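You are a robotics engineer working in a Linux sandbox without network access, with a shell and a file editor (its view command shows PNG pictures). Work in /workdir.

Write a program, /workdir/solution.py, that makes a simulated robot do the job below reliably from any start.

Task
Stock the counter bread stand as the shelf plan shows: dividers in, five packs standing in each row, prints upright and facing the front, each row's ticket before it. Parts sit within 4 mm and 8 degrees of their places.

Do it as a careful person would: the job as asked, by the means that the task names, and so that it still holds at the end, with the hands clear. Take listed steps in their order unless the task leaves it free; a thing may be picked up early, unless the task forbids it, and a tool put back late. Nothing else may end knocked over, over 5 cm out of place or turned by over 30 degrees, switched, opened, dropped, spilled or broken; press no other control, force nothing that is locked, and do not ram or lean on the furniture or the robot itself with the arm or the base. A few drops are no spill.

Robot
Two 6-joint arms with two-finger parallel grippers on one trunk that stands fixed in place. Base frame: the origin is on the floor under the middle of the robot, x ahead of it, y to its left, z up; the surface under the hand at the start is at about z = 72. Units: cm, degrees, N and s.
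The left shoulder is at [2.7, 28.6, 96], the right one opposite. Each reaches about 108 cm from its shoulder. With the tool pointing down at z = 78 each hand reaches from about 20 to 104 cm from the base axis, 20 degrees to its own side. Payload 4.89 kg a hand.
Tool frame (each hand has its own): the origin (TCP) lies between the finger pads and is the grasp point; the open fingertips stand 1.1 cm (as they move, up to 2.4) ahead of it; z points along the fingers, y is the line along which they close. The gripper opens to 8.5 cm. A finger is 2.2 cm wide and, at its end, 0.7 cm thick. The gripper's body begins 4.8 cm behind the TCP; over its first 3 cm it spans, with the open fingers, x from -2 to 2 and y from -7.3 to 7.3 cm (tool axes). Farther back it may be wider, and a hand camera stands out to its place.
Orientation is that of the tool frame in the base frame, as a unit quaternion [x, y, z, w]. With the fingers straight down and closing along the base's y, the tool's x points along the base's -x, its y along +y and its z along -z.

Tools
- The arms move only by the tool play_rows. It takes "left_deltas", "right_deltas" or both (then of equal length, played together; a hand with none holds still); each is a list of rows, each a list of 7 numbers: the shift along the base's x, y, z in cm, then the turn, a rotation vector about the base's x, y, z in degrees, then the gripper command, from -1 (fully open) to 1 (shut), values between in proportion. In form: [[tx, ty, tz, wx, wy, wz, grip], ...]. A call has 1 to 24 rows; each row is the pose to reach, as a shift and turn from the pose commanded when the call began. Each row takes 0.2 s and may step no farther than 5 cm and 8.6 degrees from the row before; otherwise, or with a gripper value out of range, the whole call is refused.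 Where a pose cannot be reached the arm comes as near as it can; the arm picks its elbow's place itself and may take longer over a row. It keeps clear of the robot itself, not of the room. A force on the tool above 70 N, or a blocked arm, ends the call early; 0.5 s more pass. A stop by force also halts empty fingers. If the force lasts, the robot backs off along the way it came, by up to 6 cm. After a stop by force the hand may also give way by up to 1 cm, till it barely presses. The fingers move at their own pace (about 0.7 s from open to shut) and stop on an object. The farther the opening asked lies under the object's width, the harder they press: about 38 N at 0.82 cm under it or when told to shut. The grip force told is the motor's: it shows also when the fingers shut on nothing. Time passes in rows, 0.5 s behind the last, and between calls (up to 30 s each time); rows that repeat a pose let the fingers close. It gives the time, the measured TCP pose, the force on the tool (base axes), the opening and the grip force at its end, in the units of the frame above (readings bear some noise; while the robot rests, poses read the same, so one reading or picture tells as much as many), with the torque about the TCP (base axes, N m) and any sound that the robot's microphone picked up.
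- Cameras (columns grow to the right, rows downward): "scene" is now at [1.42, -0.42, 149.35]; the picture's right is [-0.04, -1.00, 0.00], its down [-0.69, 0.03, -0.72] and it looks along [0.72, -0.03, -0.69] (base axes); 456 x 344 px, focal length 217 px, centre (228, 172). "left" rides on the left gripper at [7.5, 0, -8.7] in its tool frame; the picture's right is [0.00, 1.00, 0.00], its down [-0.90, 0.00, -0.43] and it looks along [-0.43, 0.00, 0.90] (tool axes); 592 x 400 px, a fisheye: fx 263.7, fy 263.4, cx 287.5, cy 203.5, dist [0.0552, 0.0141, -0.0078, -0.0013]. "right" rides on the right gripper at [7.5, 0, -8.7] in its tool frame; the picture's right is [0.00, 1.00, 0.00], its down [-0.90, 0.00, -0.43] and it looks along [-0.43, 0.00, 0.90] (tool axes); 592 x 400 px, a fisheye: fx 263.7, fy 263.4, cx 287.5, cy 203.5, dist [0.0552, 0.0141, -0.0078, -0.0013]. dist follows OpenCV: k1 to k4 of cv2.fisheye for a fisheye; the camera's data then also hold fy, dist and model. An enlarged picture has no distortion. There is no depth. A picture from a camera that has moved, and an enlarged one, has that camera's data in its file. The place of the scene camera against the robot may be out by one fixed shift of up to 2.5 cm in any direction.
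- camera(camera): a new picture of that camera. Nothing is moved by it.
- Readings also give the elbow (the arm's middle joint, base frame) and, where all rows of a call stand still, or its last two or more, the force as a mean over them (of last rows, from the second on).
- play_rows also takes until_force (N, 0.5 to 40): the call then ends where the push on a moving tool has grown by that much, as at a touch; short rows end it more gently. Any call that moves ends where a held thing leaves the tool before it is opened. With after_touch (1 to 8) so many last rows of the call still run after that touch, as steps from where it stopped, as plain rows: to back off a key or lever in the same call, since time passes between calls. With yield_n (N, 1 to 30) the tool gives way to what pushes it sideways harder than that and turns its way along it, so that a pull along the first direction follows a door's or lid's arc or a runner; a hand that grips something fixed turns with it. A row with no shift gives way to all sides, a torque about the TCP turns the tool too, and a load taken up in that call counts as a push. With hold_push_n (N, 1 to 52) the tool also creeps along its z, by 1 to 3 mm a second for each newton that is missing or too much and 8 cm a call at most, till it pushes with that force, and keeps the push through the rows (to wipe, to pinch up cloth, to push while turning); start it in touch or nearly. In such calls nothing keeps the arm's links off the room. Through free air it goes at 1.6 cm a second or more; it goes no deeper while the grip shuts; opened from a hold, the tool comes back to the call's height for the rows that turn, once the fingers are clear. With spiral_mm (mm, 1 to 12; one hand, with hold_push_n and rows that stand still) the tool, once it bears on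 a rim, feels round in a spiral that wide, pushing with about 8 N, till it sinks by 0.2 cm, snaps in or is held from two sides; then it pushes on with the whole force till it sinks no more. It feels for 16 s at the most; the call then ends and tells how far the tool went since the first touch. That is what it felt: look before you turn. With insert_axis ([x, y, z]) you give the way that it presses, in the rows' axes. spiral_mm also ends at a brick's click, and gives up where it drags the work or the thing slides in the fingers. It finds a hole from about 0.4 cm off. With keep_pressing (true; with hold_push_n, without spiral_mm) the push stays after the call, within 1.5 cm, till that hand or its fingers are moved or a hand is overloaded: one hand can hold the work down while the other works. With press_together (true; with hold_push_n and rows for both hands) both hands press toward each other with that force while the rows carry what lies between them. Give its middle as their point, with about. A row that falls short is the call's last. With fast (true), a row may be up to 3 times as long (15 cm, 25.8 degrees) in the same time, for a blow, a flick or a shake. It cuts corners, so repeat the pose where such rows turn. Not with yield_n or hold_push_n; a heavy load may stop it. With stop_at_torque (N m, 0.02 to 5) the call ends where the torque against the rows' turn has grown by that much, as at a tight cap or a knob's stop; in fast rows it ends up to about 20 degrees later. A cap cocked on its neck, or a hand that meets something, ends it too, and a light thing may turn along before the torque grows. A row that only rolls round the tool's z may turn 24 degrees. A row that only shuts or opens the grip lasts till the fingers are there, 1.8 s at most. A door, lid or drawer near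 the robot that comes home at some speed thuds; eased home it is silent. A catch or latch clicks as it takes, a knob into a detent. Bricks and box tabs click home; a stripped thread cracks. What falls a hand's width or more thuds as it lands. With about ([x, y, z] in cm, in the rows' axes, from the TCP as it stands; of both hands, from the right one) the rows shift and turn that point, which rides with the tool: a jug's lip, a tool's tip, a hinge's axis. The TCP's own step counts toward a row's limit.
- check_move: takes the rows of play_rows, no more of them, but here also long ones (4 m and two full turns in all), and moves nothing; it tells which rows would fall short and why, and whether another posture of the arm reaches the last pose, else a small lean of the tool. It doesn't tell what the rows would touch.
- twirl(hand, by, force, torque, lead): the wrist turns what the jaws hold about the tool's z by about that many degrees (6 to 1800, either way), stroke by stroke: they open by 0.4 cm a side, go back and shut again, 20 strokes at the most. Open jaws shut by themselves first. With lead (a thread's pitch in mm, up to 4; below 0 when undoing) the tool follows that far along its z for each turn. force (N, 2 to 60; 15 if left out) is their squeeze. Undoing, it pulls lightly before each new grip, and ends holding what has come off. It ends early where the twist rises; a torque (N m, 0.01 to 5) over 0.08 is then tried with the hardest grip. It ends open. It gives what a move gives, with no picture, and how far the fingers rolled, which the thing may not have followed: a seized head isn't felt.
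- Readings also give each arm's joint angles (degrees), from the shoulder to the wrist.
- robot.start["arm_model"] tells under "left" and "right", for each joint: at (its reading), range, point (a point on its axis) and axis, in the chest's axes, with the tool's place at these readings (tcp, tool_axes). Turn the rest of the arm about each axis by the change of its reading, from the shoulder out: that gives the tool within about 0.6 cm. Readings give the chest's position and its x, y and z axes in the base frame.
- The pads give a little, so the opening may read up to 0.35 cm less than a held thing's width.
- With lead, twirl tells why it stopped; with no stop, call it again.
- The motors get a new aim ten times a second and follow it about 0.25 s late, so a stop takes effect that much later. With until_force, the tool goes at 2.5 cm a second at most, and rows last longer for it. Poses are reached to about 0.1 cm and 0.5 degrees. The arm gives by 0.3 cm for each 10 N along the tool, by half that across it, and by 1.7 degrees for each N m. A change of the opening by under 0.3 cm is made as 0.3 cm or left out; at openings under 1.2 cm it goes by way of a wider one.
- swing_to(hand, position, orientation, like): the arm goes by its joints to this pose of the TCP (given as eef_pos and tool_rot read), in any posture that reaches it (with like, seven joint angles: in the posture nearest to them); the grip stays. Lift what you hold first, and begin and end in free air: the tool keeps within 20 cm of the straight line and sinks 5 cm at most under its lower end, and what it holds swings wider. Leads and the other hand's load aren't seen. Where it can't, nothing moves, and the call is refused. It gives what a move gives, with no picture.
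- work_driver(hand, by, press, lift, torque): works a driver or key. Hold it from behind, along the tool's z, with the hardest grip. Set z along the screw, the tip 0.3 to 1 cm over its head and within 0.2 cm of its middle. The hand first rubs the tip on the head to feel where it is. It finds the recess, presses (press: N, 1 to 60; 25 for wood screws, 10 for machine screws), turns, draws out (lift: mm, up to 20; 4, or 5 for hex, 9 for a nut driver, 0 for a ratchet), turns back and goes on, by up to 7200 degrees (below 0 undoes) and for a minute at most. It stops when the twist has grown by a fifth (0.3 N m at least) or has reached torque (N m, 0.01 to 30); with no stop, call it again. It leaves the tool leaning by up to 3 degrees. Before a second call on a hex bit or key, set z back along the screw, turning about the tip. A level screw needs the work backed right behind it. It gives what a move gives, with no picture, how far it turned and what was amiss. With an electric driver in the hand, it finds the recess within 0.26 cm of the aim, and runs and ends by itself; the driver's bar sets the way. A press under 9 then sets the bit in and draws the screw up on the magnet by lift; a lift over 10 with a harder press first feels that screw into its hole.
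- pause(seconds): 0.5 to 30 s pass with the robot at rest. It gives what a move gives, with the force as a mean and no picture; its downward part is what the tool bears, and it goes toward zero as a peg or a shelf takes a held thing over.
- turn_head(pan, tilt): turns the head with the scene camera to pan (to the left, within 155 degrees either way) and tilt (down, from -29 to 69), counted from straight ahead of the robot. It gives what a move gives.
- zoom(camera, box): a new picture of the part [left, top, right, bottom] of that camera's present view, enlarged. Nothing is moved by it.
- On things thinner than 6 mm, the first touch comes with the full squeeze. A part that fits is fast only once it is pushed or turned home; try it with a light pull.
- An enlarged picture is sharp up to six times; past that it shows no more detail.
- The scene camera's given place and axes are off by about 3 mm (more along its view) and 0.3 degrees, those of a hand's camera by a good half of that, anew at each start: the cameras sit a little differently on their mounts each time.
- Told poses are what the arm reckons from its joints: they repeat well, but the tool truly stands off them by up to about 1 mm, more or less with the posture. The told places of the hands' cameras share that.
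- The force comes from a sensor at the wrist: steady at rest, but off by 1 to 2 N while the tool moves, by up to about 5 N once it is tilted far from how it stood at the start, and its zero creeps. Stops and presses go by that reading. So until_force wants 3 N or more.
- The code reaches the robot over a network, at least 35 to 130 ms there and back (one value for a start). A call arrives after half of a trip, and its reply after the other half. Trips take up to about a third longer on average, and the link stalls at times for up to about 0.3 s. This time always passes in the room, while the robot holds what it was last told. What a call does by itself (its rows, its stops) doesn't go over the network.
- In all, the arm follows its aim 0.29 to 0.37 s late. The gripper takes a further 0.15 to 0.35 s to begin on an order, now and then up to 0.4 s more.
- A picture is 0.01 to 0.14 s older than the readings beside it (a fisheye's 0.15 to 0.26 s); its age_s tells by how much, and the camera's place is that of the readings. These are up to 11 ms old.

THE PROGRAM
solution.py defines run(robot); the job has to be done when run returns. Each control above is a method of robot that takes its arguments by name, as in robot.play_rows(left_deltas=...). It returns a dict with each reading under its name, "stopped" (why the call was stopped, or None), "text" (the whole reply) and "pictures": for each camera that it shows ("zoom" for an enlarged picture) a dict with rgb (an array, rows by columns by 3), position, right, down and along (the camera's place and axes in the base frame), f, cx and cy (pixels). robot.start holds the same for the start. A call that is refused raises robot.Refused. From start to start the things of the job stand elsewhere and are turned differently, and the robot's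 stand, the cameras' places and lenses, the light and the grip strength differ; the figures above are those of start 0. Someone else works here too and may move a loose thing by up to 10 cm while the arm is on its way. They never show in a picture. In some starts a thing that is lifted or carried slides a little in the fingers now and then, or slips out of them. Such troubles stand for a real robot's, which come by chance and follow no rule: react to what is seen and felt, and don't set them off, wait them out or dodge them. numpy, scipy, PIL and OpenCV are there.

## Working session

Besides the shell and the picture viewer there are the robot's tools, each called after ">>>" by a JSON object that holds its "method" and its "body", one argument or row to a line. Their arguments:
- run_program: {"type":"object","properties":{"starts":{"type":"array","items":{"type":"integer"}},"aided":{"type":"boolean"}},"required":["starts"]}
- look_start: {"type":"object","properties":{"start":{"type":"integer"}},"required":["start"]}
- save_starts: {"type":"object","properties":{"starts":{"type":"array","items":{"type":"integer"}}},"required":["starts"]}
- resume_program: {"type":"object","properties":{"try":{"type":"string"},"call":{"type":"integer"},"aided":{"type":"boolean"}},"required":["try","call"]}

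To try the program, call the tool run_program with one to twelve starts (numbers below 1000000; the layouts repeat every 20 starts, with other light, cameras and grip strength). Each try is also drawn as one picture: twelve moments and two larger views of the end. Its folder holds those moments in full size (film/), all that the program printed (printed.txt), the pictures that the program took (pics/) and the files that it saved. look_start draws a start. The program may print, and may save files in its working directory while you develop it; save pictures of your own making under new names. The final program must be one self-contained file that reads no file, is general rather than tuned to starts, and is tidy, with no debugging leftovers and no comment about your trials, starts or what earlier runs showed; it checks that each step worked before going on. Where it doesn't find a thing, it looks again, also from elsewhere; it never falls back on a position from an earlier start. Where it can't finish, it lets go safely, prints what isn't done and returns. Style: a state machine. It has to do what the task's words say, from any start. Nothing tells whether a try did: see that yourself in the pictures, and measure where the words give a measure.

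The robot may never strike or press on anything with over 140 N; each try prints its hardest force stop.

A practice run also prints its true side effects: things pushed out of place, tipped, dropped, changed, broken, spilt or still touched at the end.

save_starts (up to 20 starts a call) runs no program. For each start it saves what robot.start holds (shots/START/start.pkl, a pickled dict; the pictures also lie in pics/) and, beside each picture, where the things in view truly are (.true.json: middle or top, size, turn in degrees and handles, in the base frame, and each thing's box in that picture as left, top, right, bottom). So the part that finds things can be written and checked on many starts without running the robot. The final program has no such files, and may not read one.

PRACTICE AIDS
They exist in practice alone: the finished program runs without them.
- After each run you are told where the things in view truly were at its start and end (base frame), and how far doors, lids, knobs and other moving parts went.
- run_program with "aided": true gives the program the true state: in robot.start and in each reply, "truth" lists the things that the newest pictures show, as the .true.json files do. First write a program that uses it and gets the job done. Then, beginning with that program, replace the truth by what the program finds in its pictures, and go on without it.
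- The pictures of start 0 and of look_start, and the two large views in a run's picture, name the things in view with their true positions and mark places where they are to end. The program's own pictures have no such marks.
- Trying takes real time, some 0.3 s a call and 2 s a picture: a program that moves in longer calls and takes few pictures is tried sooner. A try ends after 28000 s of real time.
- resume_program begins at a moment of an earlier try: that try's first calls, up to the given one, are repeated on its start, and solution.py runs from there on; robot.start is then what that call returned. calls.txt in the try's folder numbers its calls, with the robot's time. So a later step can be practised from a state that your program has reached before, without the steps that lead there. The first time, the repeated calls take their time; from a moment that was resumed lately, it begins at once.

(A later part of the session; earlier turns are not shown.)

```bash
cd /workdir/dev && cat b.sh && wc -l src/*.py z_log.py && cat z_log.py
```

```text
#!/bin/bash
cd /workdir/dev
if [ "$1" = final ]; then cat src/*.py | grep -v '^ *note(' > ../solution.py; else cat src/*.py z_log.py "$@" > ../solution.py; fi
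python -m pyflakes ../solution.py 2>/dev/null; python -c "import ast;ast.parse(open('/workdir/solution.py').read())"; wc -l ../solution.py
   81 src/a_base.py
  114 src/b_shapes.py
  172 src/c_vision.py
  197 src/d_hand.py
  141 src/e_parts.py
   81 src/f_cameras.py
  374 src/g_job.py
   69 z_log.py
 1229 total


# ======== DEV LOGGER
import pickle,time,traceback
_EV=[];_OUT=[None];_J=[None];_TR=[None]
np.set_printoptions(suppress=True,precision=2,linewidth=200)
_N={'divider':'divider','green pack':'soft roll pack','blue pack':'milk roll pack','pink pack':'bean roll pack','green ticket':'soft roll ticket','blue ticket':'milk roll ticket','pink ticket':'bean roll ticket'}
def _truth(name):
    o=[]
    for t in _TR[0] or []:
        if name in t['name']:
            P=shift(*t['centre'])@turn(z=t['yaw']+90)
            if 'stand' in t['name']: P[2,3]=72
            o.append((P,t))
    return o
def _w(*a):
    if _OUT[0] is None: _OUT[0]=open('res.txt','w')
    print(*[round(float(x),2) if isinstance(x,(float,np.floating)) else x for x in a],file=_OUT[0],flush=True)
def note(tag,*a):
    _EV.append(('note',tag,a))
    if tag=='stand':
        T=_truth('stand');P=a[1];_w('   stand',a[0],untwist(inverse(T[0][0])@P)[[0,1,2,5]] if T else (P[:3,3],round(heading(P),1)))
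    elif tag=='part':
        P=a[2];T=sorted(_truth(_N[a[0]]),key=lambda t:apart(t[0],P)[0]);S=_J[0].counter.stand;r=untwist(inverse(levelled(P))@P)[3:5]
        e=''
        if T and apart(T[0][0],P)[0]<3: e='err %s dyaw %.1f truetilt %s'%(levelled(P)[:3,:3].T@(P-T[0][0])[:3,3],(heading(P)-heading(T[0][0])+90)%180-90,T[0][1]['tilt'])
        _w('   part',a[0],float(a[1]),'at',(inverse(S)@P)[:3,3],'roll,lean',r.round(1),'yaw %.1f'%heading(inverse(S)@P),e)
    else: _w('  ',tag,*a)
class _Proxy:
    def __init__(s,r): s.r=r;s.start=r.start;s.Refused=r.Refused;s.n=0;_TR[0]=r.start.get('truth')
    def __getattr__(s,name):
        def f(**k):
            r=getattr(s.r,name)(**k);s.n+=1
            if r.get('truth'): _TR[0]=r['truth']
            _EV.append(('call',s.n,name,{a:b for a,b in r.items() if a not in('pictures','text')},[a for a in k]))
            if r.get('stopped'): _w('   STOP call',s.n,r['stopped'][:60],*[(r[h+'_eef_pos'],r[h+'_wrist_force']) for h in('left','right') if h+'_deltas' in k])
            if 'thud' in r['text']: _w('   THUD call',s.n)
            return r
        return f
_vi=View.__init__
def _view(s,picture,white,correction,screens=()):
    _vi(s,picture,white,correction,screens)
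    if not np.isscalar(white):
        _EV.append(('view',dict(picture,rgb=cv2.imencode('.jpg',picture['rgb'][:,:,::-1],[1,96,cv2.IMWRITE_JPEG_SAMPLING_FACTOR,cv2.IMWRITE_JPEG_SAMPLING_FACTOR_444])[1]),white,correction,list(screens),_TR[0],_J[0].hand.pose,_J[0].counter.stand,_J[0].state))
        _w('   view',sum(e[0]=='view' for e in _EV)-1)
def run(robot):
    View.__init__=_view
    p=_Proxy(robot);job=_J[0]=Job(p);t0=time.time();job.state=''
    import inspect
    src=inspect.getsource(Job) if False else None
    names=list(vars(Job));names=names[names.index('prepare'):]
    def wrap(n,f):
        def g(*a):
            job.state=n
            _w(n,job.part.name if job.todo else '',len(job.counter.placed),'call',p.n,'t',job.link.readings.get('time_s'),*a);_EV.append(('state',n));return f(*a)
        g.__name__=n;return g
    for n in names: setattr(job,n,wrap(n,getattr(job,n)))
    try: job.run()
    except Exception: _w(traceback.format_exc());print('CRASH')
    finally:
        try:
            if job.counter.stand is not None:
                v=job.scene.look(apply(job.counter.stand,[(x,y,z) for x in(-15,14) for y in(-20,20) for z in(0,10)]))
                cv2.imwrite('end.png',np.clip(v.colour[:,:,::-1]*200,0,255))
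                if _TR[0]:
                    S=_truth('stand')[0][0]
                    for n in _N.values(): _w('END',n,*['(%.1f %.1f %.1f y%d t%d)'%(*(inverse(S)@P)[:3,3],heading(inverse(S)@P),t['tilt']) for P,t in _truth(n)])
        except Exception: _w(traceback.format_exc())
        _w('real',time.time()-t0);pickle.dump(_EV,open('log.pkl','wb'))
```

```bash
cd /workdir/dev && cat src/a_base.py src/b_shapes.py src/c_vision.py
```

```text
"""Stocks the counter bread stand: dividers, then packs, then tickets.

Lengths are in cm and angles in degrees; a pose is a 4 x 4 matrix in the base frame.
The axes of the stand and of every part: x to its back, y to its left, z to its top.
"""
import collections
import itertools

import cv2
import numpy as np
from scipy import ndimage
from scipy.spatial.transform import Rotation

TABLE_Z = 72.0
UP = np.array([0.0, 0.0, 1.0])


# ---------------------------------------------------------------- poses

def shift(x=0.0, y=0.0, z=0.0):
    pose = np.eye(4)
    pose[:3, 3] = x, y, z
    return pose


def twist(vector):
    """The pose made of a shift (first three numbers) and a rotation vector (last three)."""
    pose = shift(*vector[:3])
    pose[:3, :3] = cv2.Rodrigues(np.radians(np.asarray(vector[3:], float)))[0]
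    return pose


def untwist(pose):
    return np.concatenate([pose[:3, 3], Rotation.from_matrix(pose[:3, :3]).as_rotvec(degrees=True)])


def turn(x=0.0, y=0.0, z=0.0):
    return twist([0, 0, 0, x, y, z])


def frame(x_axis, z_axis, origin=(0, 0, 0)):
    """The pose with this z axis, and with its x axis as near to the given one as can be."""
    z_axis = unit(z_axis)
    y_axis = unit(np.cross(z_axis, x_axis))
    pose = shift(*origin)
    pose[:3, :3] = np.column_stack([np.cross(y_axis, z_axis), y_axis, z_axis])
    return pose


def unit(vector):
    vector = np.asarray(vector, float)
    return vector / np.maximum(np.linalg.norm(vector, axis=-1, keepdims=True), 1e-9)


def inverse(pose):
    return np.linalg.inv(pose)


def apply(pose, points):
    return np.asarray(points, float) @ pose[:3, :3].T + pose[:3, 3]


def heading(pose):
    """The turn about the vertical, taken from the pose's y axis."""
    return np.degrees(np.arctan2(-pose[0, 1], pose[1, 1]))


def levelled(pose):
    return shift(*pose[:3, 3]) @ turn(z=heading(pose))


def apart(first, second):
    """Distance and angle between two poses."""
    between = untwist(inverse(first) @ second)
    return np.linalg.norm(between[:3]), np.linalg.norm(between[3:])


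def near(first, second, distance, angle):
    return bool(np.all(np.array(apart(first, second)) < (distance, angle)))


# ---------------------------------------------------------------- what the things look like

def tint(paint, colour):
    """How much each pixel of a white-balanced picture looks like the paint: about 1 on it, under 0.5 off it."""
    if isinstance(paint, tuple):
        return np.max([tint(each, colour) for each in paint], axis=0)
    red, green, blue = cv2.split(colour)
    level = colour.max(2) + 0.25
    if paint == "green":
        amount = np.minimum(green - red, 2 * (green - blue)) / level / 0.40
    elif paint == "blue":
        amount = np.min([blue - red, 2 * (blue - green), 3 * (green - red)], axis=0) / level / 0.46 - 0.35
    elif paint == "pink":
        amount = np.minimum(red - green, 3 * (blue - green)) / level / 0.46
    elif paint == "yellow":
        amount = np.minimum(red - blue, green - blue - 4 * (red - green)) / level / 0.5
    elif paint == "wood":
        amount = np.min([red - blue, 3 * (red - green), 3 * (green - blue)], axis=0) / level / 0.36
    elif paint == "slate":
        amount = 2 * np.log((blue + 0.05) / (red + 0.05)) - np.log(red + 0.3)
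    elif paint == "dark":
        return -1.3 * np.log(red + 0.1)
    else:
        width = {"white edge": 13, "white face": 121}[paint]
        amount = cv2.morphologyEx(colour.min(2), cv2.MORPH_TOPHAT, np.ones((width, width), np.uint8)) / 0.1
        amount = np.minimum(amount, 3 - 25 * np.ptp(colour, axis=2) / level)
    return np.clip(amount, -0.2, 1.1)


class Shape:
    """Flat faces in one paint, each with its corners counter-clockwise as seen from outside."""

    def __init__(self, paint, *face_lists):
        self.paint = paint
        self.faces = [np.array(face, float) for faces in face_lists for face in faces]
        self.middles = np.array([face.mean(0) for face in self.faces])
        self.normals = unit([np.cross(face, np.roll(face, -1, 0)).sum(0) for face in self.faces])
        self.starts = np.concatenate(self.faces)
        self.ends = np.concatenate([np.roll(face, -1, 0) for face in self.faces])
        self.owners = np.repeat(np.arange(len(self.faces)), [len(face) for face in self.faces])
        edges = list(zip(map(tuple, self.starts.round(3)), map(tuple, self.ends.round(3))))
        owner_of = dict(zip(edges, self.owners))
        self.neighbours = np.array([owner_of.get((end, start), -1) for start, end in edges])

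    def facing(self, eye):
        return np.sum(self.normals * (eye - self.middles), axis=1) > 0

    def contour(self, eye):
        """Starts and ends of the edges that have a visible face on one side only."""
        facing = np.append(self.facing(eye), False)
        chosen = facing[self.owners] & ~facing[self.neighbours]
        return self.starts[chosen], self.ends[chosen]


def prism(section, right, left):
    """The faces of a convex (x, z) section that is drawn out along y."""
    near, far = (np.array([(x, y, z) for x, z in section], float) for y in (right, left))
    middle = (near.mean(0) + far.mean(0)) / 2
    faces = [near, far] + [np.array([near[i - 1], near[i], far[i], far[i - 1]]) for i in range(len(near))]
    return [face if np.cross(face[1] - face[0], face[2] - face[1]) @ (face[0] - middle) > 0 else face[::-1]
            for face in faces]


def strip(path, right, left):
    """The faces of an (x, z) path, going up and back, that is drawn out along y."""
    return [[(x0, left, z0), (x0, right, z0), (x1, right, z1), (x1, left, z1)]
            for (x0, z0), (x1, z1) in zip(path, path[1:])]


def cuboid(low, high):
    return prism([(low[0], low[2]), (high[0], low[2]), (high[0], high[2]), (low[0], high[2])], low[1], high[1])


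def plate(right, left, bottom, top, x=0.0):
    """One upright face that looks to the front."""
    return strip([(x, bottom), (x, top)], right, left)


def band():
    """The printed band round the front half of a pack."""
    angles = np.radians(np.linspace(-90, 90, 11))
    out, up = np.abs(np.cos(angles)) ** 0.76, np.sign(angles) * np.abs(np.sin(angles)) ** 0.76
    rings = [np.column_stack([-0.07 - depth * out, y + 0.06 * out, height * up])
             for y, depth, height in ((1.0, 1.59, 2.95), (2.35, 1.56, 3.24), (3.76, 1.3, 3.32))]
    return [[left[i], right[i], right[i + 1], left[i + 1]] for right, left in zip(rings, rings[1:]) for i in range(10)]


COLOURS = ("green", "blue", "pink")
ROW_Y = (12.6, 0.0, -12.6)
SLOT_Y = (6.3, -6.3)
STAND_BOXES = [
    ((-13.05, -19.05, 0), (13.02, 19.05, 0.75)),
    ((-9.35, -19.05, 0), (13.02, 19.05, 2.4)),
    ((-9.35, -19.05, 0), (-8.68, 19.05, 4.55)),
    ((-8.65, 18.75, 0), (13.02, 19.07, 6.75)),
    ((-8.65, -19.07, 0), (13.02, -18.75, 6.75)),
    ((11.16, -18.75, 0), (13.02, 18.75, 8.0)),
    ((12.75, -19.07, 0), (13.02, 19.07, 8.0)),
]
HOLDER_BOXES = [((-13.3, y - 3.5, 0), (-11.5, y + 3.5, 1.9)) for y in ROW_Y]
STAND = Shape("slate", *(cuboid(*box) for box in STAND_BOXES))
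SLOTS = Shape("dark", *(strip(path, y - 0.24, y + 0.24) for y in SLOT_Y
                        for path in ([(9.69, 2.4), (11.16, 8.0), (12.75, 8.0)], [(-9.2, 4.5), (-8.68, 4.5)])))
PLAN_LEAN = turn(y=29.5)
PLAN_BOX = ((-1.2, -22.2, -1), (15.0, 22.2, 31.5))
PLAN_COLUMNS = (15.4, 7.1, -1.2)
PLAN = [Shape("yellow", *(plate(y - 2.08, y + 2.08, 4.03, 5.93) for y in PLAN_COLUMNS)),
        Shape("slate", plate(-5.5, 19.7, 3.15, 25.05))]
PAD = [(-1.1, -2.65), (1.1, -2.65), (1.1, 0.9), (0.9, 1.1), (-0.9, 1.1), (-1.1, 0.9)]
OPEN_PADS = Shape("dark", prism(PAD, 4.26, 4.96), prism(PAD, -4.96, -4.26))
FINGER_BACKS = [(np.eye(4), low, high) for low, high in (
    ((-3, 4.85, -5), (3, 9, 0.85)), ((-3, -9, -5), (3, -4.85, 0.85)), ((-1.3, -9, -2.7), (0, 9, -2.3)))]


# ---------------------------------------------------------------- finding shapes in pictures

class View:
    """An undistorted picture, its camera's pose, and the boxes (pose, low, high) that hide things in it."""

    def __init__(self, picture, white, correction, screens=()):
        self.pose = frame(picture["right"], picture["along"], picture["position"]) @ correction
        self.focal, self.centre = picture["f"], np.array([picture["cx"], picture["cy"]]) - 0.5
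        self.colour = cv2.GaussianBlur((picture["rgb"] / white).astype(np.float32), (0, 0), 0.8)
        self.size = np.array(self.colour.shape[1::-1])
        self.screens = list(screens)
        self.tints, self.masks = {}, {}

    @property
    def eye(self):
        return self.pose[:3, 3]

    def project(self, points):
        local = (np.asarray(points) - self.eye) @ self.pose[:3, :3]
        return self.focal * local[..., :2] / np.maximum(local[..., 2:], 1.0) + self.centre

    def onto(self, pixels, height):
        """Where the rays through the pixels meet a level plane."""
        rays = (np.asarray(pixels) - self.centre) / self.focal @ self.pose[:3, :2].T + self.pose[:3, 2]
        return self.eye + rays * (height - self.eye[2]) / np.minimum(rays[..., 2:], -1e-3)

    def shows(self, points, screens=()):
        pixels = self.project(points)
        shown = np.all((pixels > 3) & (pixels < self.size - 4), axis=1) & ((points - self.eye) @ self.pose[:3, 2] > 1)
        for pose, low, high in [*self.screens, *screens]:
            eye = apply(inverse(pose), self.eye)
            shares = (np.array([low, high]) - eye)[:, None] / (apply(inverse(pose), points) - eye + 1e-9)
            entry, leave = shares.min(0).max(1), shares.max(0).min(1)
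            shown &= (entry > np.minimum(leave, 1)) | (leave < 0)
        return shown

    def tint(self, paint):
        if paint not in self.tints:
            self.tints[paint] = tint(paint, self.colour)
        return self.tints[paint]

    def mask(self, paint):
        if paint not in self.masks:
            self.masks[paint] = np.clip(5 * self.tint(paint) - 2.5, 0, 1)
        return self.masks[paint]

    def painted(self, paint, points):
        """The share of the points that look painted."""
        return float(sample(self.mask(paint), self.project(points)[None]).mean())

    def draw(self, shape, pose):
        """The shape as a small black and white picture, and the pixel at its top left."""
        pixels = np.clip(self.project(apply(pose, shape.starts)), -self.size, 2 * self.size)
        corner = np.clip(pixels.min(0), 0, self.size).astype(int) - 6
        canvas = np.zeros((np.clip(pixels.max(0), 0, self.size).astype(int) + 7 - corner)[::-1], np.uint8)
        for index in np.flatnonzero(shape.facing(apply(inverse(pose), self.eye))):
            cv2.fillConvexPoly(canvas, (16 * (pixels[shape.owners == index] - corner)).astype(np.int32), 1, shift=4)
        return canvas, corner

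    def spots(self, paint, height, cell):
        """Places on the counter, one to a cell of that size, where the paint shows at that height."""
        points = self.onto(np.argwhere(self.mask(paint)[::2, ::2] > 0.5)[:, ::-1] * 2, height)
        points = points[on_counter(points)]
        points = points[self.shows(points)]
        _, cells, counts = np.unique(np.round(points[:, :2] / cell), axis=0, return_inverse=True, return_counts=True)
        return [points[cells.ravel() == index].mean(0) for index in np.argsort(-counts) if counts[index] >= 5]


def on_counter(points):
    return (np.abs(points[..., 0] - 80) < 42) & (np.abs(points[..., 1]) < 80)


def sample(image, pixels):
    return cv2.remap(image, pixels.astype(np.float32), None, cv2.INTER_LINEAR, borderMode=cv2.BORDER_REPLICATE)


class Outline:
    """Points on a shape's visible outline, each paired with the nearest edge of its paint in a view."""

    def __init__(self, shape, pose, view, reach, screens=()):
        starts, ends = shape.contour(apply(inverse(pose), view.eye))
        runs = view.project(apply(pose, ends)) - view.project(apply(pose, starts))
        counts = np.clip(np.round(np.linalg.norm(runs, axis=1) / 4), 1, 60).astype(int)
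        edge = np.repeat(np.arange(len(counts)), counts)
        shares = (np.arange(len(edge)) - (np.cumsum(counts) - counts)[edge] + 0.5) / counts[edge]
        points = starts[edge] + shares[:, None] * (ends - starts)[edge]
        normals = unit(runs[edge, ::-1] * [-1, 1])
        pixels = view.project(apply(pose, points))
        canvas, corner = view.draw(shape, pose)
        beside = np.clip(np.round(pixels + 2.2 * normals - corner), 0, np.array(canvas.shape[::-1]) - 1).astype(int)
        kept = view.shows(apply(pose, points), screens) & (canvas[beside[:, 1], beside[:, 0]] == 0)
        self.view, self.count = view, int(kept.sum())
        points, pixels, normals = points[kept], pixels[kept], normals[kept]
        offsets = self.edge_offsets(shape.paint, pixels, normals, reach) if self.count else np.zeros(0)
        found = np.isfinite(offsets)
        self.points, self.normals = points[found], normals[found]
        self.edges = pixels[found] + offsets[found, None] * self.normals

    def edge_offsets(self, paint, pixels, normals, reach):
        """How far out the paint ends at each pixel, or NaN."""
        steps = np.arange(-reach - 2, reach + 3)
        lines = pixels[:, None] + steps[:, None] * normals[:, None]
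        colour, painted = sample(self.view.colour, lines), sample(self.view.tint(paint), lines)
        contrast = np.linalg.norm(colour[:, 2:] - colour[:, :-2], axis=2)
        drop = painted[:, :-4] - painted[:, 4:]
        before, peak, after = contrast[:, :-2], contrast[:, 1:-1], contrast[:, 2:]
        merit = np.where((drop > 0.3) & (peak >= before) & (peak > after) & (peak > 0.03),
                         drop * np.sqrt(peak) / (1 + (steps[2:-2] / reach) ** 2), 0)
        best = np.arange(len(merit)), merit.argmax(1)
        between = 0.5 * (before - after)[best] / np.minimum((before - 2 * peak + after)[best], -1e-6)
        return np.where(merit[best] > 0, steps[2:-2][best[1]] + between, np.nan)

    def misses(self, pose):
        return np.sum((self.view.project(apply(pose, self.points)) - self.edges) * self.normals, axis=1)


Fit = collections.namedtuple("Fit", "pose share")


def fit(shapes, views, guess, spread, screens=(), reaches=(12, 8, 5, 3), start=None):
    """Lays a shape's outline on the edges in the views, and tells what share of it was found.

    spread says how far the guess may be off along and about its levelled axes."""
    pivot = levelled(guess)
    rest, spread = inverse(pivot) @ guess, np.maximum(spread, 1e-3)
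    offset = np.zeros(6) if start is None else untwist(inverse(pivot) @ start @ inverse(rest))

    def misses(vector):
        return np.concatenate([outline.misses(pivot @ twist(vector) @ rest) for outline in outlines])

    for reach in reaches:
        outlines = [Outline(shape, pivot @ twist(offset) @ rest, view, reach, screens)
                    for shape in shapes for view in views]
        for _ in range(3):
            miss = misses(offset)
            slopes = np.column_stack([(misses(offset + 0.01 * axis) - miss) / 0.01 for axis in np.eye(6)])
            weighted = slopes.T / ((reach / 3) ** 2 + miss ** 2) / 4
            offset -= np.linalg.solve(weighted @ slopes + np.diag(spread ** -2), weighted @ miss + offset / spread ** 2)
    found = np.sum(1 / (1 + (1.5 * misses(offset) / reaches[-1]) ** 4))
    return Fit(pivot @ twist(offset) @ rest, found / (sum(outline.count for outline in outlines) + 3))


def slide(shape, view, guess, radius):
    """Shifts a guess sideways, by up to the radius, to where the shape best covers its paint."""
    drawn, corner = view.draw(shape, guess)
    if drawn.sum() < 12:
        return Fit(guess, 0.0)
    rim = cv2.dilate(drawn, np.ones((9, 9), np.uint8)) - drawn
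    stencil = (drawn / drawn.sum() - 0.7 * rim / max(rim.sum(), 1)).astype(np.float32)
    middle = apply(guess, shape.middles.mean(0))
    reach = int(radius * view.focal / np.linalg.norm(middle - view.eye)) + 1
    area = cv2.warpAffine(view.mask(shape.paint), np.column_stack([np.eye(2), reach - corner]),
                          (drawn.shape[1] + 2 * reach, drawn.shape[0] + 2 * reach), flags=cv2.INTER_NEAREST)
    _, cover, _, where = cv2.minMaxLoc(cv2.matchTemplate(area, stencil, cv2.TM_CCORR))
    moved = view.onto(view.project(middle) + where - reach, middle[2])
    return Fit(shift(*(moved - middle)) @ guess, cover)


def search(shapes, view, guesses, radius, spread, tries=12):
    """Fits the shapes from the most promising guesses; the best fit comes first."""
    chosen = []
    for pose, cover in sorted((slide(shapes[0], view, guess, radius) for guess in guesses), key=lambda f: -f.share):
        if cover > 0.25 and len(chosen) < tries and not any(near(pose, other, 1.0, 5) for other in chosen):
            chosen.append(pose)
    return sorted((fit(shapes, [view], pose, spread) for pose in chosen), key=lambda found: -found.share)


def headed_all_ways(spots, posture, step):
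    """Guesses that put the origin of a posture at each spot."""
    return [shift(*spot) @ turn(z=angle) @ posture for spot in spots for angle in range(0, 360, step)]
```

```bash
cd /workdir/dev && cat src/d_hand.py src/e_parts.py
```

```text
# ---------------------------------------------------------------- arms and hands

FULL_OPENING = 8.5
FINGERS_DOWN = frame([-1, 0, 0], [0, 0, -1])
CAMERA_ON_TOOL = frame([0, 1, 0], [-0.43, 0, 0.903], [7.5, 0, -8.7])
TRAVEL_Z = TABLE_Z + 18.0


def tip_reach(opening):
    """How far the fingertips stand ahead of the TCP."""
    return float(np.interp(opening, [0, 2, 3.5, 5, 6.5, 8.5], [2.38, 2.36, 2.25, 2.03, 1.72, 1.1]))


def gripper_boxes(tool, opening):
    """Boxes (pose, low, high) round the fingers, their links and the palm."""
    tip, half = tip_reach(opening), opening / 2
    finger = [((-1.2, half - 0.1, tip - 4.0), (1.2, half + 1.4, tip + 0.1)),
              ((-1.6, half + 0.1, tip - 6.0), (1.6, half + 3.3, tip - 3.9)),
              ((-2.0, min(half, 0.6 + half / 2), -8.5), (2.0, 6.8, tip - 5.3))]
    return ([(tool @ turn(z=angle), low, high) for angle in (0, 180) for low, high in finger]
            + [(tool, (-3.2, -4.0, -14.0), (3.2, 4.0, -6.0))])


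def gripper_corners(opening):
    """Outer points of the knuckles, the camera, the box opposite it and the wrist, in the tool's axes."""
    spans = [((-1.5, 1.5), opening / 2 + 3.2, (tip_reach(opening) - 4.35,)), ((-2.0, 2.0), 6.75, (-7.3,)),
             ((6.4, 9.9), 1.9, (-8.3, -11.6)), ((-5.4,), 1.7, (-8.4, -12.2)), ((-4.0, 4.0), 4.0, (-14, -20, -28))]
    return np.array([(x, y, z) for xs, half, zs in spans for x in xs for y in (-half, half) for z in zs])


def any_inside(points, boxes):
    for pose, low, high in boxes:
        local = apply(inverse(pose), points)
        if np.all((local > low) & (local < high), axis=-1).any():
            return True
    return False


class Arm:
    """Closed-form kinematics of one arm in its elbow-up posture; the left mirrors the right."""

    def __init__(self, model, chest):
        points, axes = np.array(model["point"]), np.array(model["axis"])
        self.mirror = np.array([1.0, np.sign(axes[0][2]), 1.0])
        self.base = points[0] + chest
        self.upper = np.linalg.norm(np.cross(points[3] - points[1], axes[1]))
        self.fore = np.linalg.norm(np.cross(points[4] - points[3], axes[1]))
        self.offset = abs((points[5] - points[0]) @ axes[1])
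        self.wrist = abs((points[6] - points[5]) @ axes[5])
        self.tool = abs((model["tcp"] - points[5]) @ axes[6])

    def solve(self, tool):
        """Angles that fix the tool's orientation (pan, pitch, swing, roll), and the reach to spare."""
        x_axis, z_axis = tool[:3, 0] * self.mirror, tool[:3, 2] * self.mirror
        wrist = (tool[:3, 3] - self.base) * self.mirror - self.tool * z_axis
        radius = np.sqrt(max(wrist[0] ** 2 + wrist[1] ** 2 - self.offset ** 2, 1.0))
        pan = np.arctan2(wrist[1], wrist[0]) - np.arctan2(self.offset, radius)
        back = turn(z=-np.degrees(pan))[:3, :3]
        x_axis, z_axis = back @ x_axis, back @ z_axis
        pitch = np.arctan2(-z_axis[0], -z_axis[2])
        link = np.array([np.cos(pitch), 0, -np.sin(pitch)])
        roll = np.arctan2(z_axis @ np.cross(x_axis, link), -link @ x_axis)
        stretch = np.hypot(radius - self.wrist * link[0], wrist[2] - self.wrist * link[2])
        angles = np.degrees([pan, pitch, np.arccos(np.clip(z_axis[1], -1, 1)), roll])
        return angles, min(self.upper + self.fore - stretch, stretch - 22.0)

    def reaches(self, tool, spare=0.5):
        (pan, _, swing, roll), left_over = self.solve(tool)
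        return left_over >= spare and abs(roll) < 170 and 20 < swing < 160 and abs(pan) < 75

    def orientation(self, angles):
        pan, pitch, swing, roll = angles
        axes = (turn(z=pan) @ turn(y=pitch) @ turn(x=-swing) @ turn(y=roll))[:3, :3]
        return frame(-axes[:, 0] * self.mirror, axes[:, 1] * self.mirror)


class Link:
    """The robot, with its newest readings kept at hand."""

    def __init__(self, robot):
        self.robot = robot
        self.readings = dict(robot.start)

    def call(self, control, **arguments):
        reply = getattr(self.robot, control)(**arguments)
        self.readings.update(reply)
        return reply


class Hand:
    """One arm with its gripper. Moves return why they were stopped, or None."""

    def __init__(self, link, side):
        self.link, self.side = link, side
        self.arm = Arm(link.readings["arm_model"][side], np.array(link.readings["chest position"]))
        self.asked = self.opening
        self.rest = shift(38, 1.24 * self.arm.base[1], TABLE_Z + 32) @ FINGERS_DOWN
        self.tall_things = []

    def reading(self, name):
        return self.link.readings[f"{self.side}_{name}"]

    @property
    def pose(self):
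        pose = shift(*self.reading("eef_pos"))
        pose[:3, :3] = Rotation.from_quat(self.reading("tool_rot")).as_matrix()
        return pose

    @property
    def opening(self):
        return self.reading("opening")

    @property
    def squeeze(self):
        return self.reading("grasp_force")

    @property
    def force(self):
        return np.array(self.reading("wrist_force"))

    def play(self, poses, opening=None, **options):
        """Plays one row for each pose, in as few calls as it takes."""
        if opening is not None:
            self.asked = opening
        grip = float(np.clip(1 - 2 * self.asked / FULL_OPENING, -1, 1))
        origin = self.pose
        for first in range(0, len(poses), 24):
            batch = poses[first:first + 24]
            rows = [[*(pose[:3, 3] - origin[:3, 3]).tolist(), *untwist(pose @ inverse(origin))[3:].tolist(), grip]
                    for pose in batch]
            stopped = self.link.call("play_rows", **{f"{self.side}_deltas": rows}, **options)["stopped"]
            if stopped:
                return stopped
            origin = batch[-1]
        return None

    def line(self, start, end, step):
        """Poses on a straight line, with the wrist turning the way that its joints allow."""
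        first, last = self.arm.solve(start)[0], self.arm.solve(end)[0]
        distance, angle = apart(start, end)
        count = int(max(1, np.ceil(distance / step), np.ceil(angle / 8)))
        while True:
            poses = [shift(*(start[:3, 3] + share * (end[:3, 3] - start[:3, 3])))
                     @ self.arm.orientation(first + share * (last - first))
                     for share in np.linspace(0, 1, count + 1)]
            if all(apart(a, b)[1] < 8.3 for a, b in zip(poses, poses[1:])):
                return poses[1:]
            count += 1 + count // 8

    def follow(self, legs, opening=None, **options):
        """Goes through the legs, each a goal pose and the length of a row on the way there."""
        poses, start = [], self.pose
        for end, step in legs:
            poses += self.line(start, end, step)
            start = end
        return self.play(poses + poses[-1:] * 2, opening, **options)

    def go(self, goal, step=3.0, opening=None, **options):
        return self.follow([(goal, step)], opening, **options)

    def passes(self, tool):
        """Whether the hand, with a part in it, keeps off the tall things."""
        load = [(x, y, 6.5) for x in (-6, 6) for y in (-3, 3)]
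        return not any_inside(apply(tool, [*gripper_corners(FULL_OPENING), *load]), self.tall_things)

    def travel(self, goal, opening=None):
        """Goes up, across and down, over the low things and round the tall ones."""
        ends = [shift(z=max(TRAVEL_Z - pose[2, 3], 0)) @ pose for pose in (self.pose, goal)]
        way = ends
        for back in (8, 16):
            if not all(self.passes(pose) for a, b in zip(way, way[1:]) for pose in self.line(a, b, 2.0)[1:-2]):
                way = [ends[0], *(shift(x=-back) @ end for end in ends if end[0, 3] > 80), ends[1]]
        stopped = self.follow([(way[0], 2.5), *((pose, 4.5) for pose in way[1:]), (goal, 2.5)], opening)
        if not stopped and not near(self.pose, goal, 0.5, 1.5):
            stopped = self.go(goal)
        return stopped

    def grip(self, opening):
        return self.play([self.pose], opening)

    def park(self):
        if apart(self.pose, self.rest)[0] > 2:
            return self.travel(self.rest)
        return None

    def viewpoint(self, target, distance, yaw=0.0):
        """A pose within reach from which the camera sees the target as steeply as it can, or None."""
        outward = unit((target - self.arm.base) * [1, 1, 0])
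        for slant in range(0, 61, 5):
            tool = twist([0, 0, 0, *(slant * np.cross(outward, UP))]) @ turn(z=yaw) @ FINGERS_DOWN
            sight = apply(tool @ CAMERA_ON_TOOL @ turn(x=12), [0, 0, distance])
            tool = shift(*(target - sight)) @ tool
            if self.arm.reaches(tool, 1.0) and tool[2, 3] > TABLE_Z + 14 and self.passes(tool):
                return tool
        return None


# ---------------------------------------------------------------- the kinds of part

# pose: the tool in the part's axes; width: of the part between the pads; ajar, ask: openings before and in the hold.
Grip = collections.namedtuple("Grip", "pose width ajar ask cost")


def grip_pose(tip, width, yaw, tilt):
    """The tool coming from above with its fingertips at a point of the part, tilted in the plane of its pads."""
    return shift(*tip) @ turn(z=yaw) @ FINGERS_DOWN @ turn(y=tilt) @ shift(z=-tip_reach(width))


def distinct(fits, least, distance):
    """The poses of the fits that are good enough, without those that repeat a better one."""
    poses = []
    for pose, share in sorted(fits, key=lambda found: -found.share):
        if share >= least and all(apart(pose, other)[0] > distance for other in poses):
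            poses.append(pose)
    return poses


class Part:
    """What the kinds of part have in common. Each kind gives:

    half: half its size; shapes: what is seen of it; grips: the ways to hold it;
    play_in_hand, play_in_seat: how far its pose may be off there;
    entry: the height over its seat at which it is still free; push: the force that ends its way down;
    probes: sideways shifts to try in turn if it catches; let_go: by how much the fingers open from it."""

    half = np.zeros(3)
    probes = [(0, 0)]

    def box(self, pose, margin=0.0):
        return pose, -self.half - margin, self.half + margin

    def as_gripped(self, pose):
        """The pose that the part takes when the fingers close on it."""
        return levelled(pose)

    def as_set_down(self, seat):
        return seat


class Divider(Part):
    name = "divider"
    half = np.array([10.85, 0.15, 2.5])
    shapes = [Shape("white edge", strip([(-10.8, 2.5), (10.8, 2.5)], -0.16, 0.16))]
    grips = [Grip(grip_pose((0, 0, -0.15), 0.3, yaw, tilt), 0.3, 2.0, 0.0, abs(tilt) / 15)
             for yaw in (0, 180) for tilt in (0, -15, -30, -45)]
    play_in_hand, play_in_seat = [0.6, 0.05, 0.1, 0, 0.7, 0.4], [0.4, 0.15, 0.3, 0, 1.5, 0.5]
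    entry, push, let_go = 6.4, 8, 1.2
    probes = [(0, 0), (0, 0), (0, 0.15), (0, -0.15), (-0.3, 0), (0.3, 0)]

    def clues(self, view):
        """Wood that is far from all print comes first."""
        prints = [spot for paint in (*COLOURS, "yellow") for spot in view.spots(paint, TABLE_Z + 4, 4)]
        return sorted(view.spots("wood", TABLE_Z + 2, 10),
                      key=lambda spot: -min([12, *(np.linalg.norm(spot - other) for other in prints)]))[:3]

    def sightings(self, view, expected=None):
        """Top edges that stand over a wooden rack."""
        gleam = (view.mask("white edge") > 0.5).astype(np.uint8)
        lines = cv2.HoughLinesP(gleam, 1, np.pi / 360, 50, minLineLength=60, maxLineGap=6)
        fits = []
        for line in [] if lines is None else lines.reshape(-1, 2, 2):
            ends = view.onto(line, TABLE_Z + 5.8)
            if not (on_counter(ends).all() and view.shows(ends).any()):
                continue
            guess = frame((ends[1] - ends[0]) * np.sign(ends[1, 0] - ends[0, 0] + 1e-6), UP, ends.mean(0) - 2.5 * UP)
            along = np.arange(-16, 16, 0.25)
            beside = apply(guess, [[(x, y, -1.3) for x in along] for y in (-1.0, -0.6, 0.6, 1.0)])
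            wooden = along[sample(view.mask("wood"), view.project(beside)).max(0) > 0.5]
            if len(wooden) > 24 and np.ptp(wooden) < 13:
                guess = guess @ shift(x=wooden.min() + 5)
                if not any(near(guess, found.pose, 0.6, 1) for found in fits):
                    fits.append(fit(self.shapes, [view], guess, [0.5, 1, 0, 0, 0, 4], reaches=(8, 5, 3)))
        return sorted(distinct(fits, 0.4, 2.5), key=lambda pose: abs(pose[1, 3]))


class Pack(Part):
    half = np.array([1.75, 5.85, 3.3])
    grips = [Grip(grip_pose((0, 0, 0.4 + abs(tilt) / 90), 3.5, yaw, tilt), 3.48, 5.5, 3.25, cost + abs(tilt) / 15)
             for yaw, cost in ((-90, 0), (90, 1.5)) for tilt in (0, -10, 10, -20, 20, -30, 30)]
    play_in_hand, play_in_seat = [0.05, 0.5, 0.25, 4, 5, 1.5], [1.0, 0.4, 0.05, 1, 10, 5]
    entry, push, let_go = 7.2, 4, 0.55

    def __init__(self, colour):
        self.name, self.colour = f"{colour} pack", colour
        self.shapes = [Shape(colour, band())]

    def clues(self, view):
        spots = view.spots(self.colour, TABLE_Z + 5.5, 8)
        return [np.mean([other for other in spots if np.linalg.norm(other - spot) < 16], axis=0) for spot in spots]

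    def sightings(self, view, expected=None):
        """Standing packs; those with none in front of them come first."""
        guesses = headed_all_ways(view.spots(self.colour, TABLE_Z + 5.7, 4), shift(0.8, -2.3, -2) @ turn(y=15), 20)
        poses = distinct(search(self.shapes, view, guesses, 2.5, [2, 2, 0.1, 1, 3, 15], tries=30), 0.62, 3.0)
        return sorted(poses, key=lambda pose: sum((inverse(pose) @ other)[0, 3] < -1 for other in poses))

    def as_gripped(self, pose):
        upright = levelled(pose)
        return upright @ shift(x=-2.3 * pose[:3, 2] @ upright[:3, 0])

    def as_set_down(self, seat):
        """Upright on the place of its bottom, which leaves room for a finger behind it."""
        return levelled(seat) @ shift(x=-3.1 * seat[0, 2])


class Ticket(Part):
    half = np.array([0.2, 2.8, 2.2])
    grips = ([Grip(grip_pose((0, 0, 0.3), 0.4, yaw, tilt), 0.4, 1.8, 0.0, abs(tilt) / 15)
              for yaw in (-90, 90) for tilt in (0, -15, 15, -30, 30, 45)]
             + [Grip(grip_pose((0, 0, 1.0), 0, 0, tilt) @ shift(z=1.8), 5.6, 6.6, 5.3, 4 + abs(tilt) / 15)
                for tilt in (-15, -25, -35, -45)])
    play_in_hand, play_in_seat = [0.1, 0.3, 0.2, 3, 1.5, 1], [0.3, 0.3, 0.3, 3, 3, 2]
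    entry, push, let_go = 1.6, 6, 0.9
    probes = [(0, 0), (0, 0), (0.17, 0), (-0.17, 0), (0, 0.2), (0, -0.2)]

    def __init__(self, colour):
        self.name, self.colour = f"{colour} ticket", colour
        self.shapes = [Shape((colour, "yellow"), cuboid((-0.2, -2.8, -1.1), self.half)),
                       Shape("yellow", plate(-2.58, 2.58, -1.1, 1.0, -0.2))]

    def clues(self, view):
        return [pose[:3, 3] for pose in self.sightings(view)] + view.spots("yellow", TABLE_Z + 3, 10)

    def sightings(self, view, expected=None):
        """The ticket with its price in view, or from any side if it is where it was expected."""
        def along(pose, x, z):
            return apply(pose, [(x, y, z) for y in np.linspace(-2.3, 2.3, 12)])

        fits = [] if expected is None else search(self.shapes, view, [expected], 1.5, [0.5, 0.5, 0.05, 0, 1.5, 4])
        if not distinct(fits, 0.5, 0):
            guesses = headed_all_ways(view.spots("yellow", TABLE_Z + 3, 4), np.eye(4), 15)
            guesses = [guess for guess in guesses if apply(inverse(guess), view.eye)[0] < -2]
            fits = [found for found in search(self.shapes, view, guesses, 2.5, [2, 2, 0.05, 0, 1, 10], tries=24)
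                    if view.painted("yellow", along(found.pose, -0.2, 0.3)) > 0.3]
        fits = [found for found in fits if view.painted(self.colour, along(found.pose, -0.1, 2.1)) > 0.2]
        return distinct(fits, 0.5, 4.0)[:1]
```

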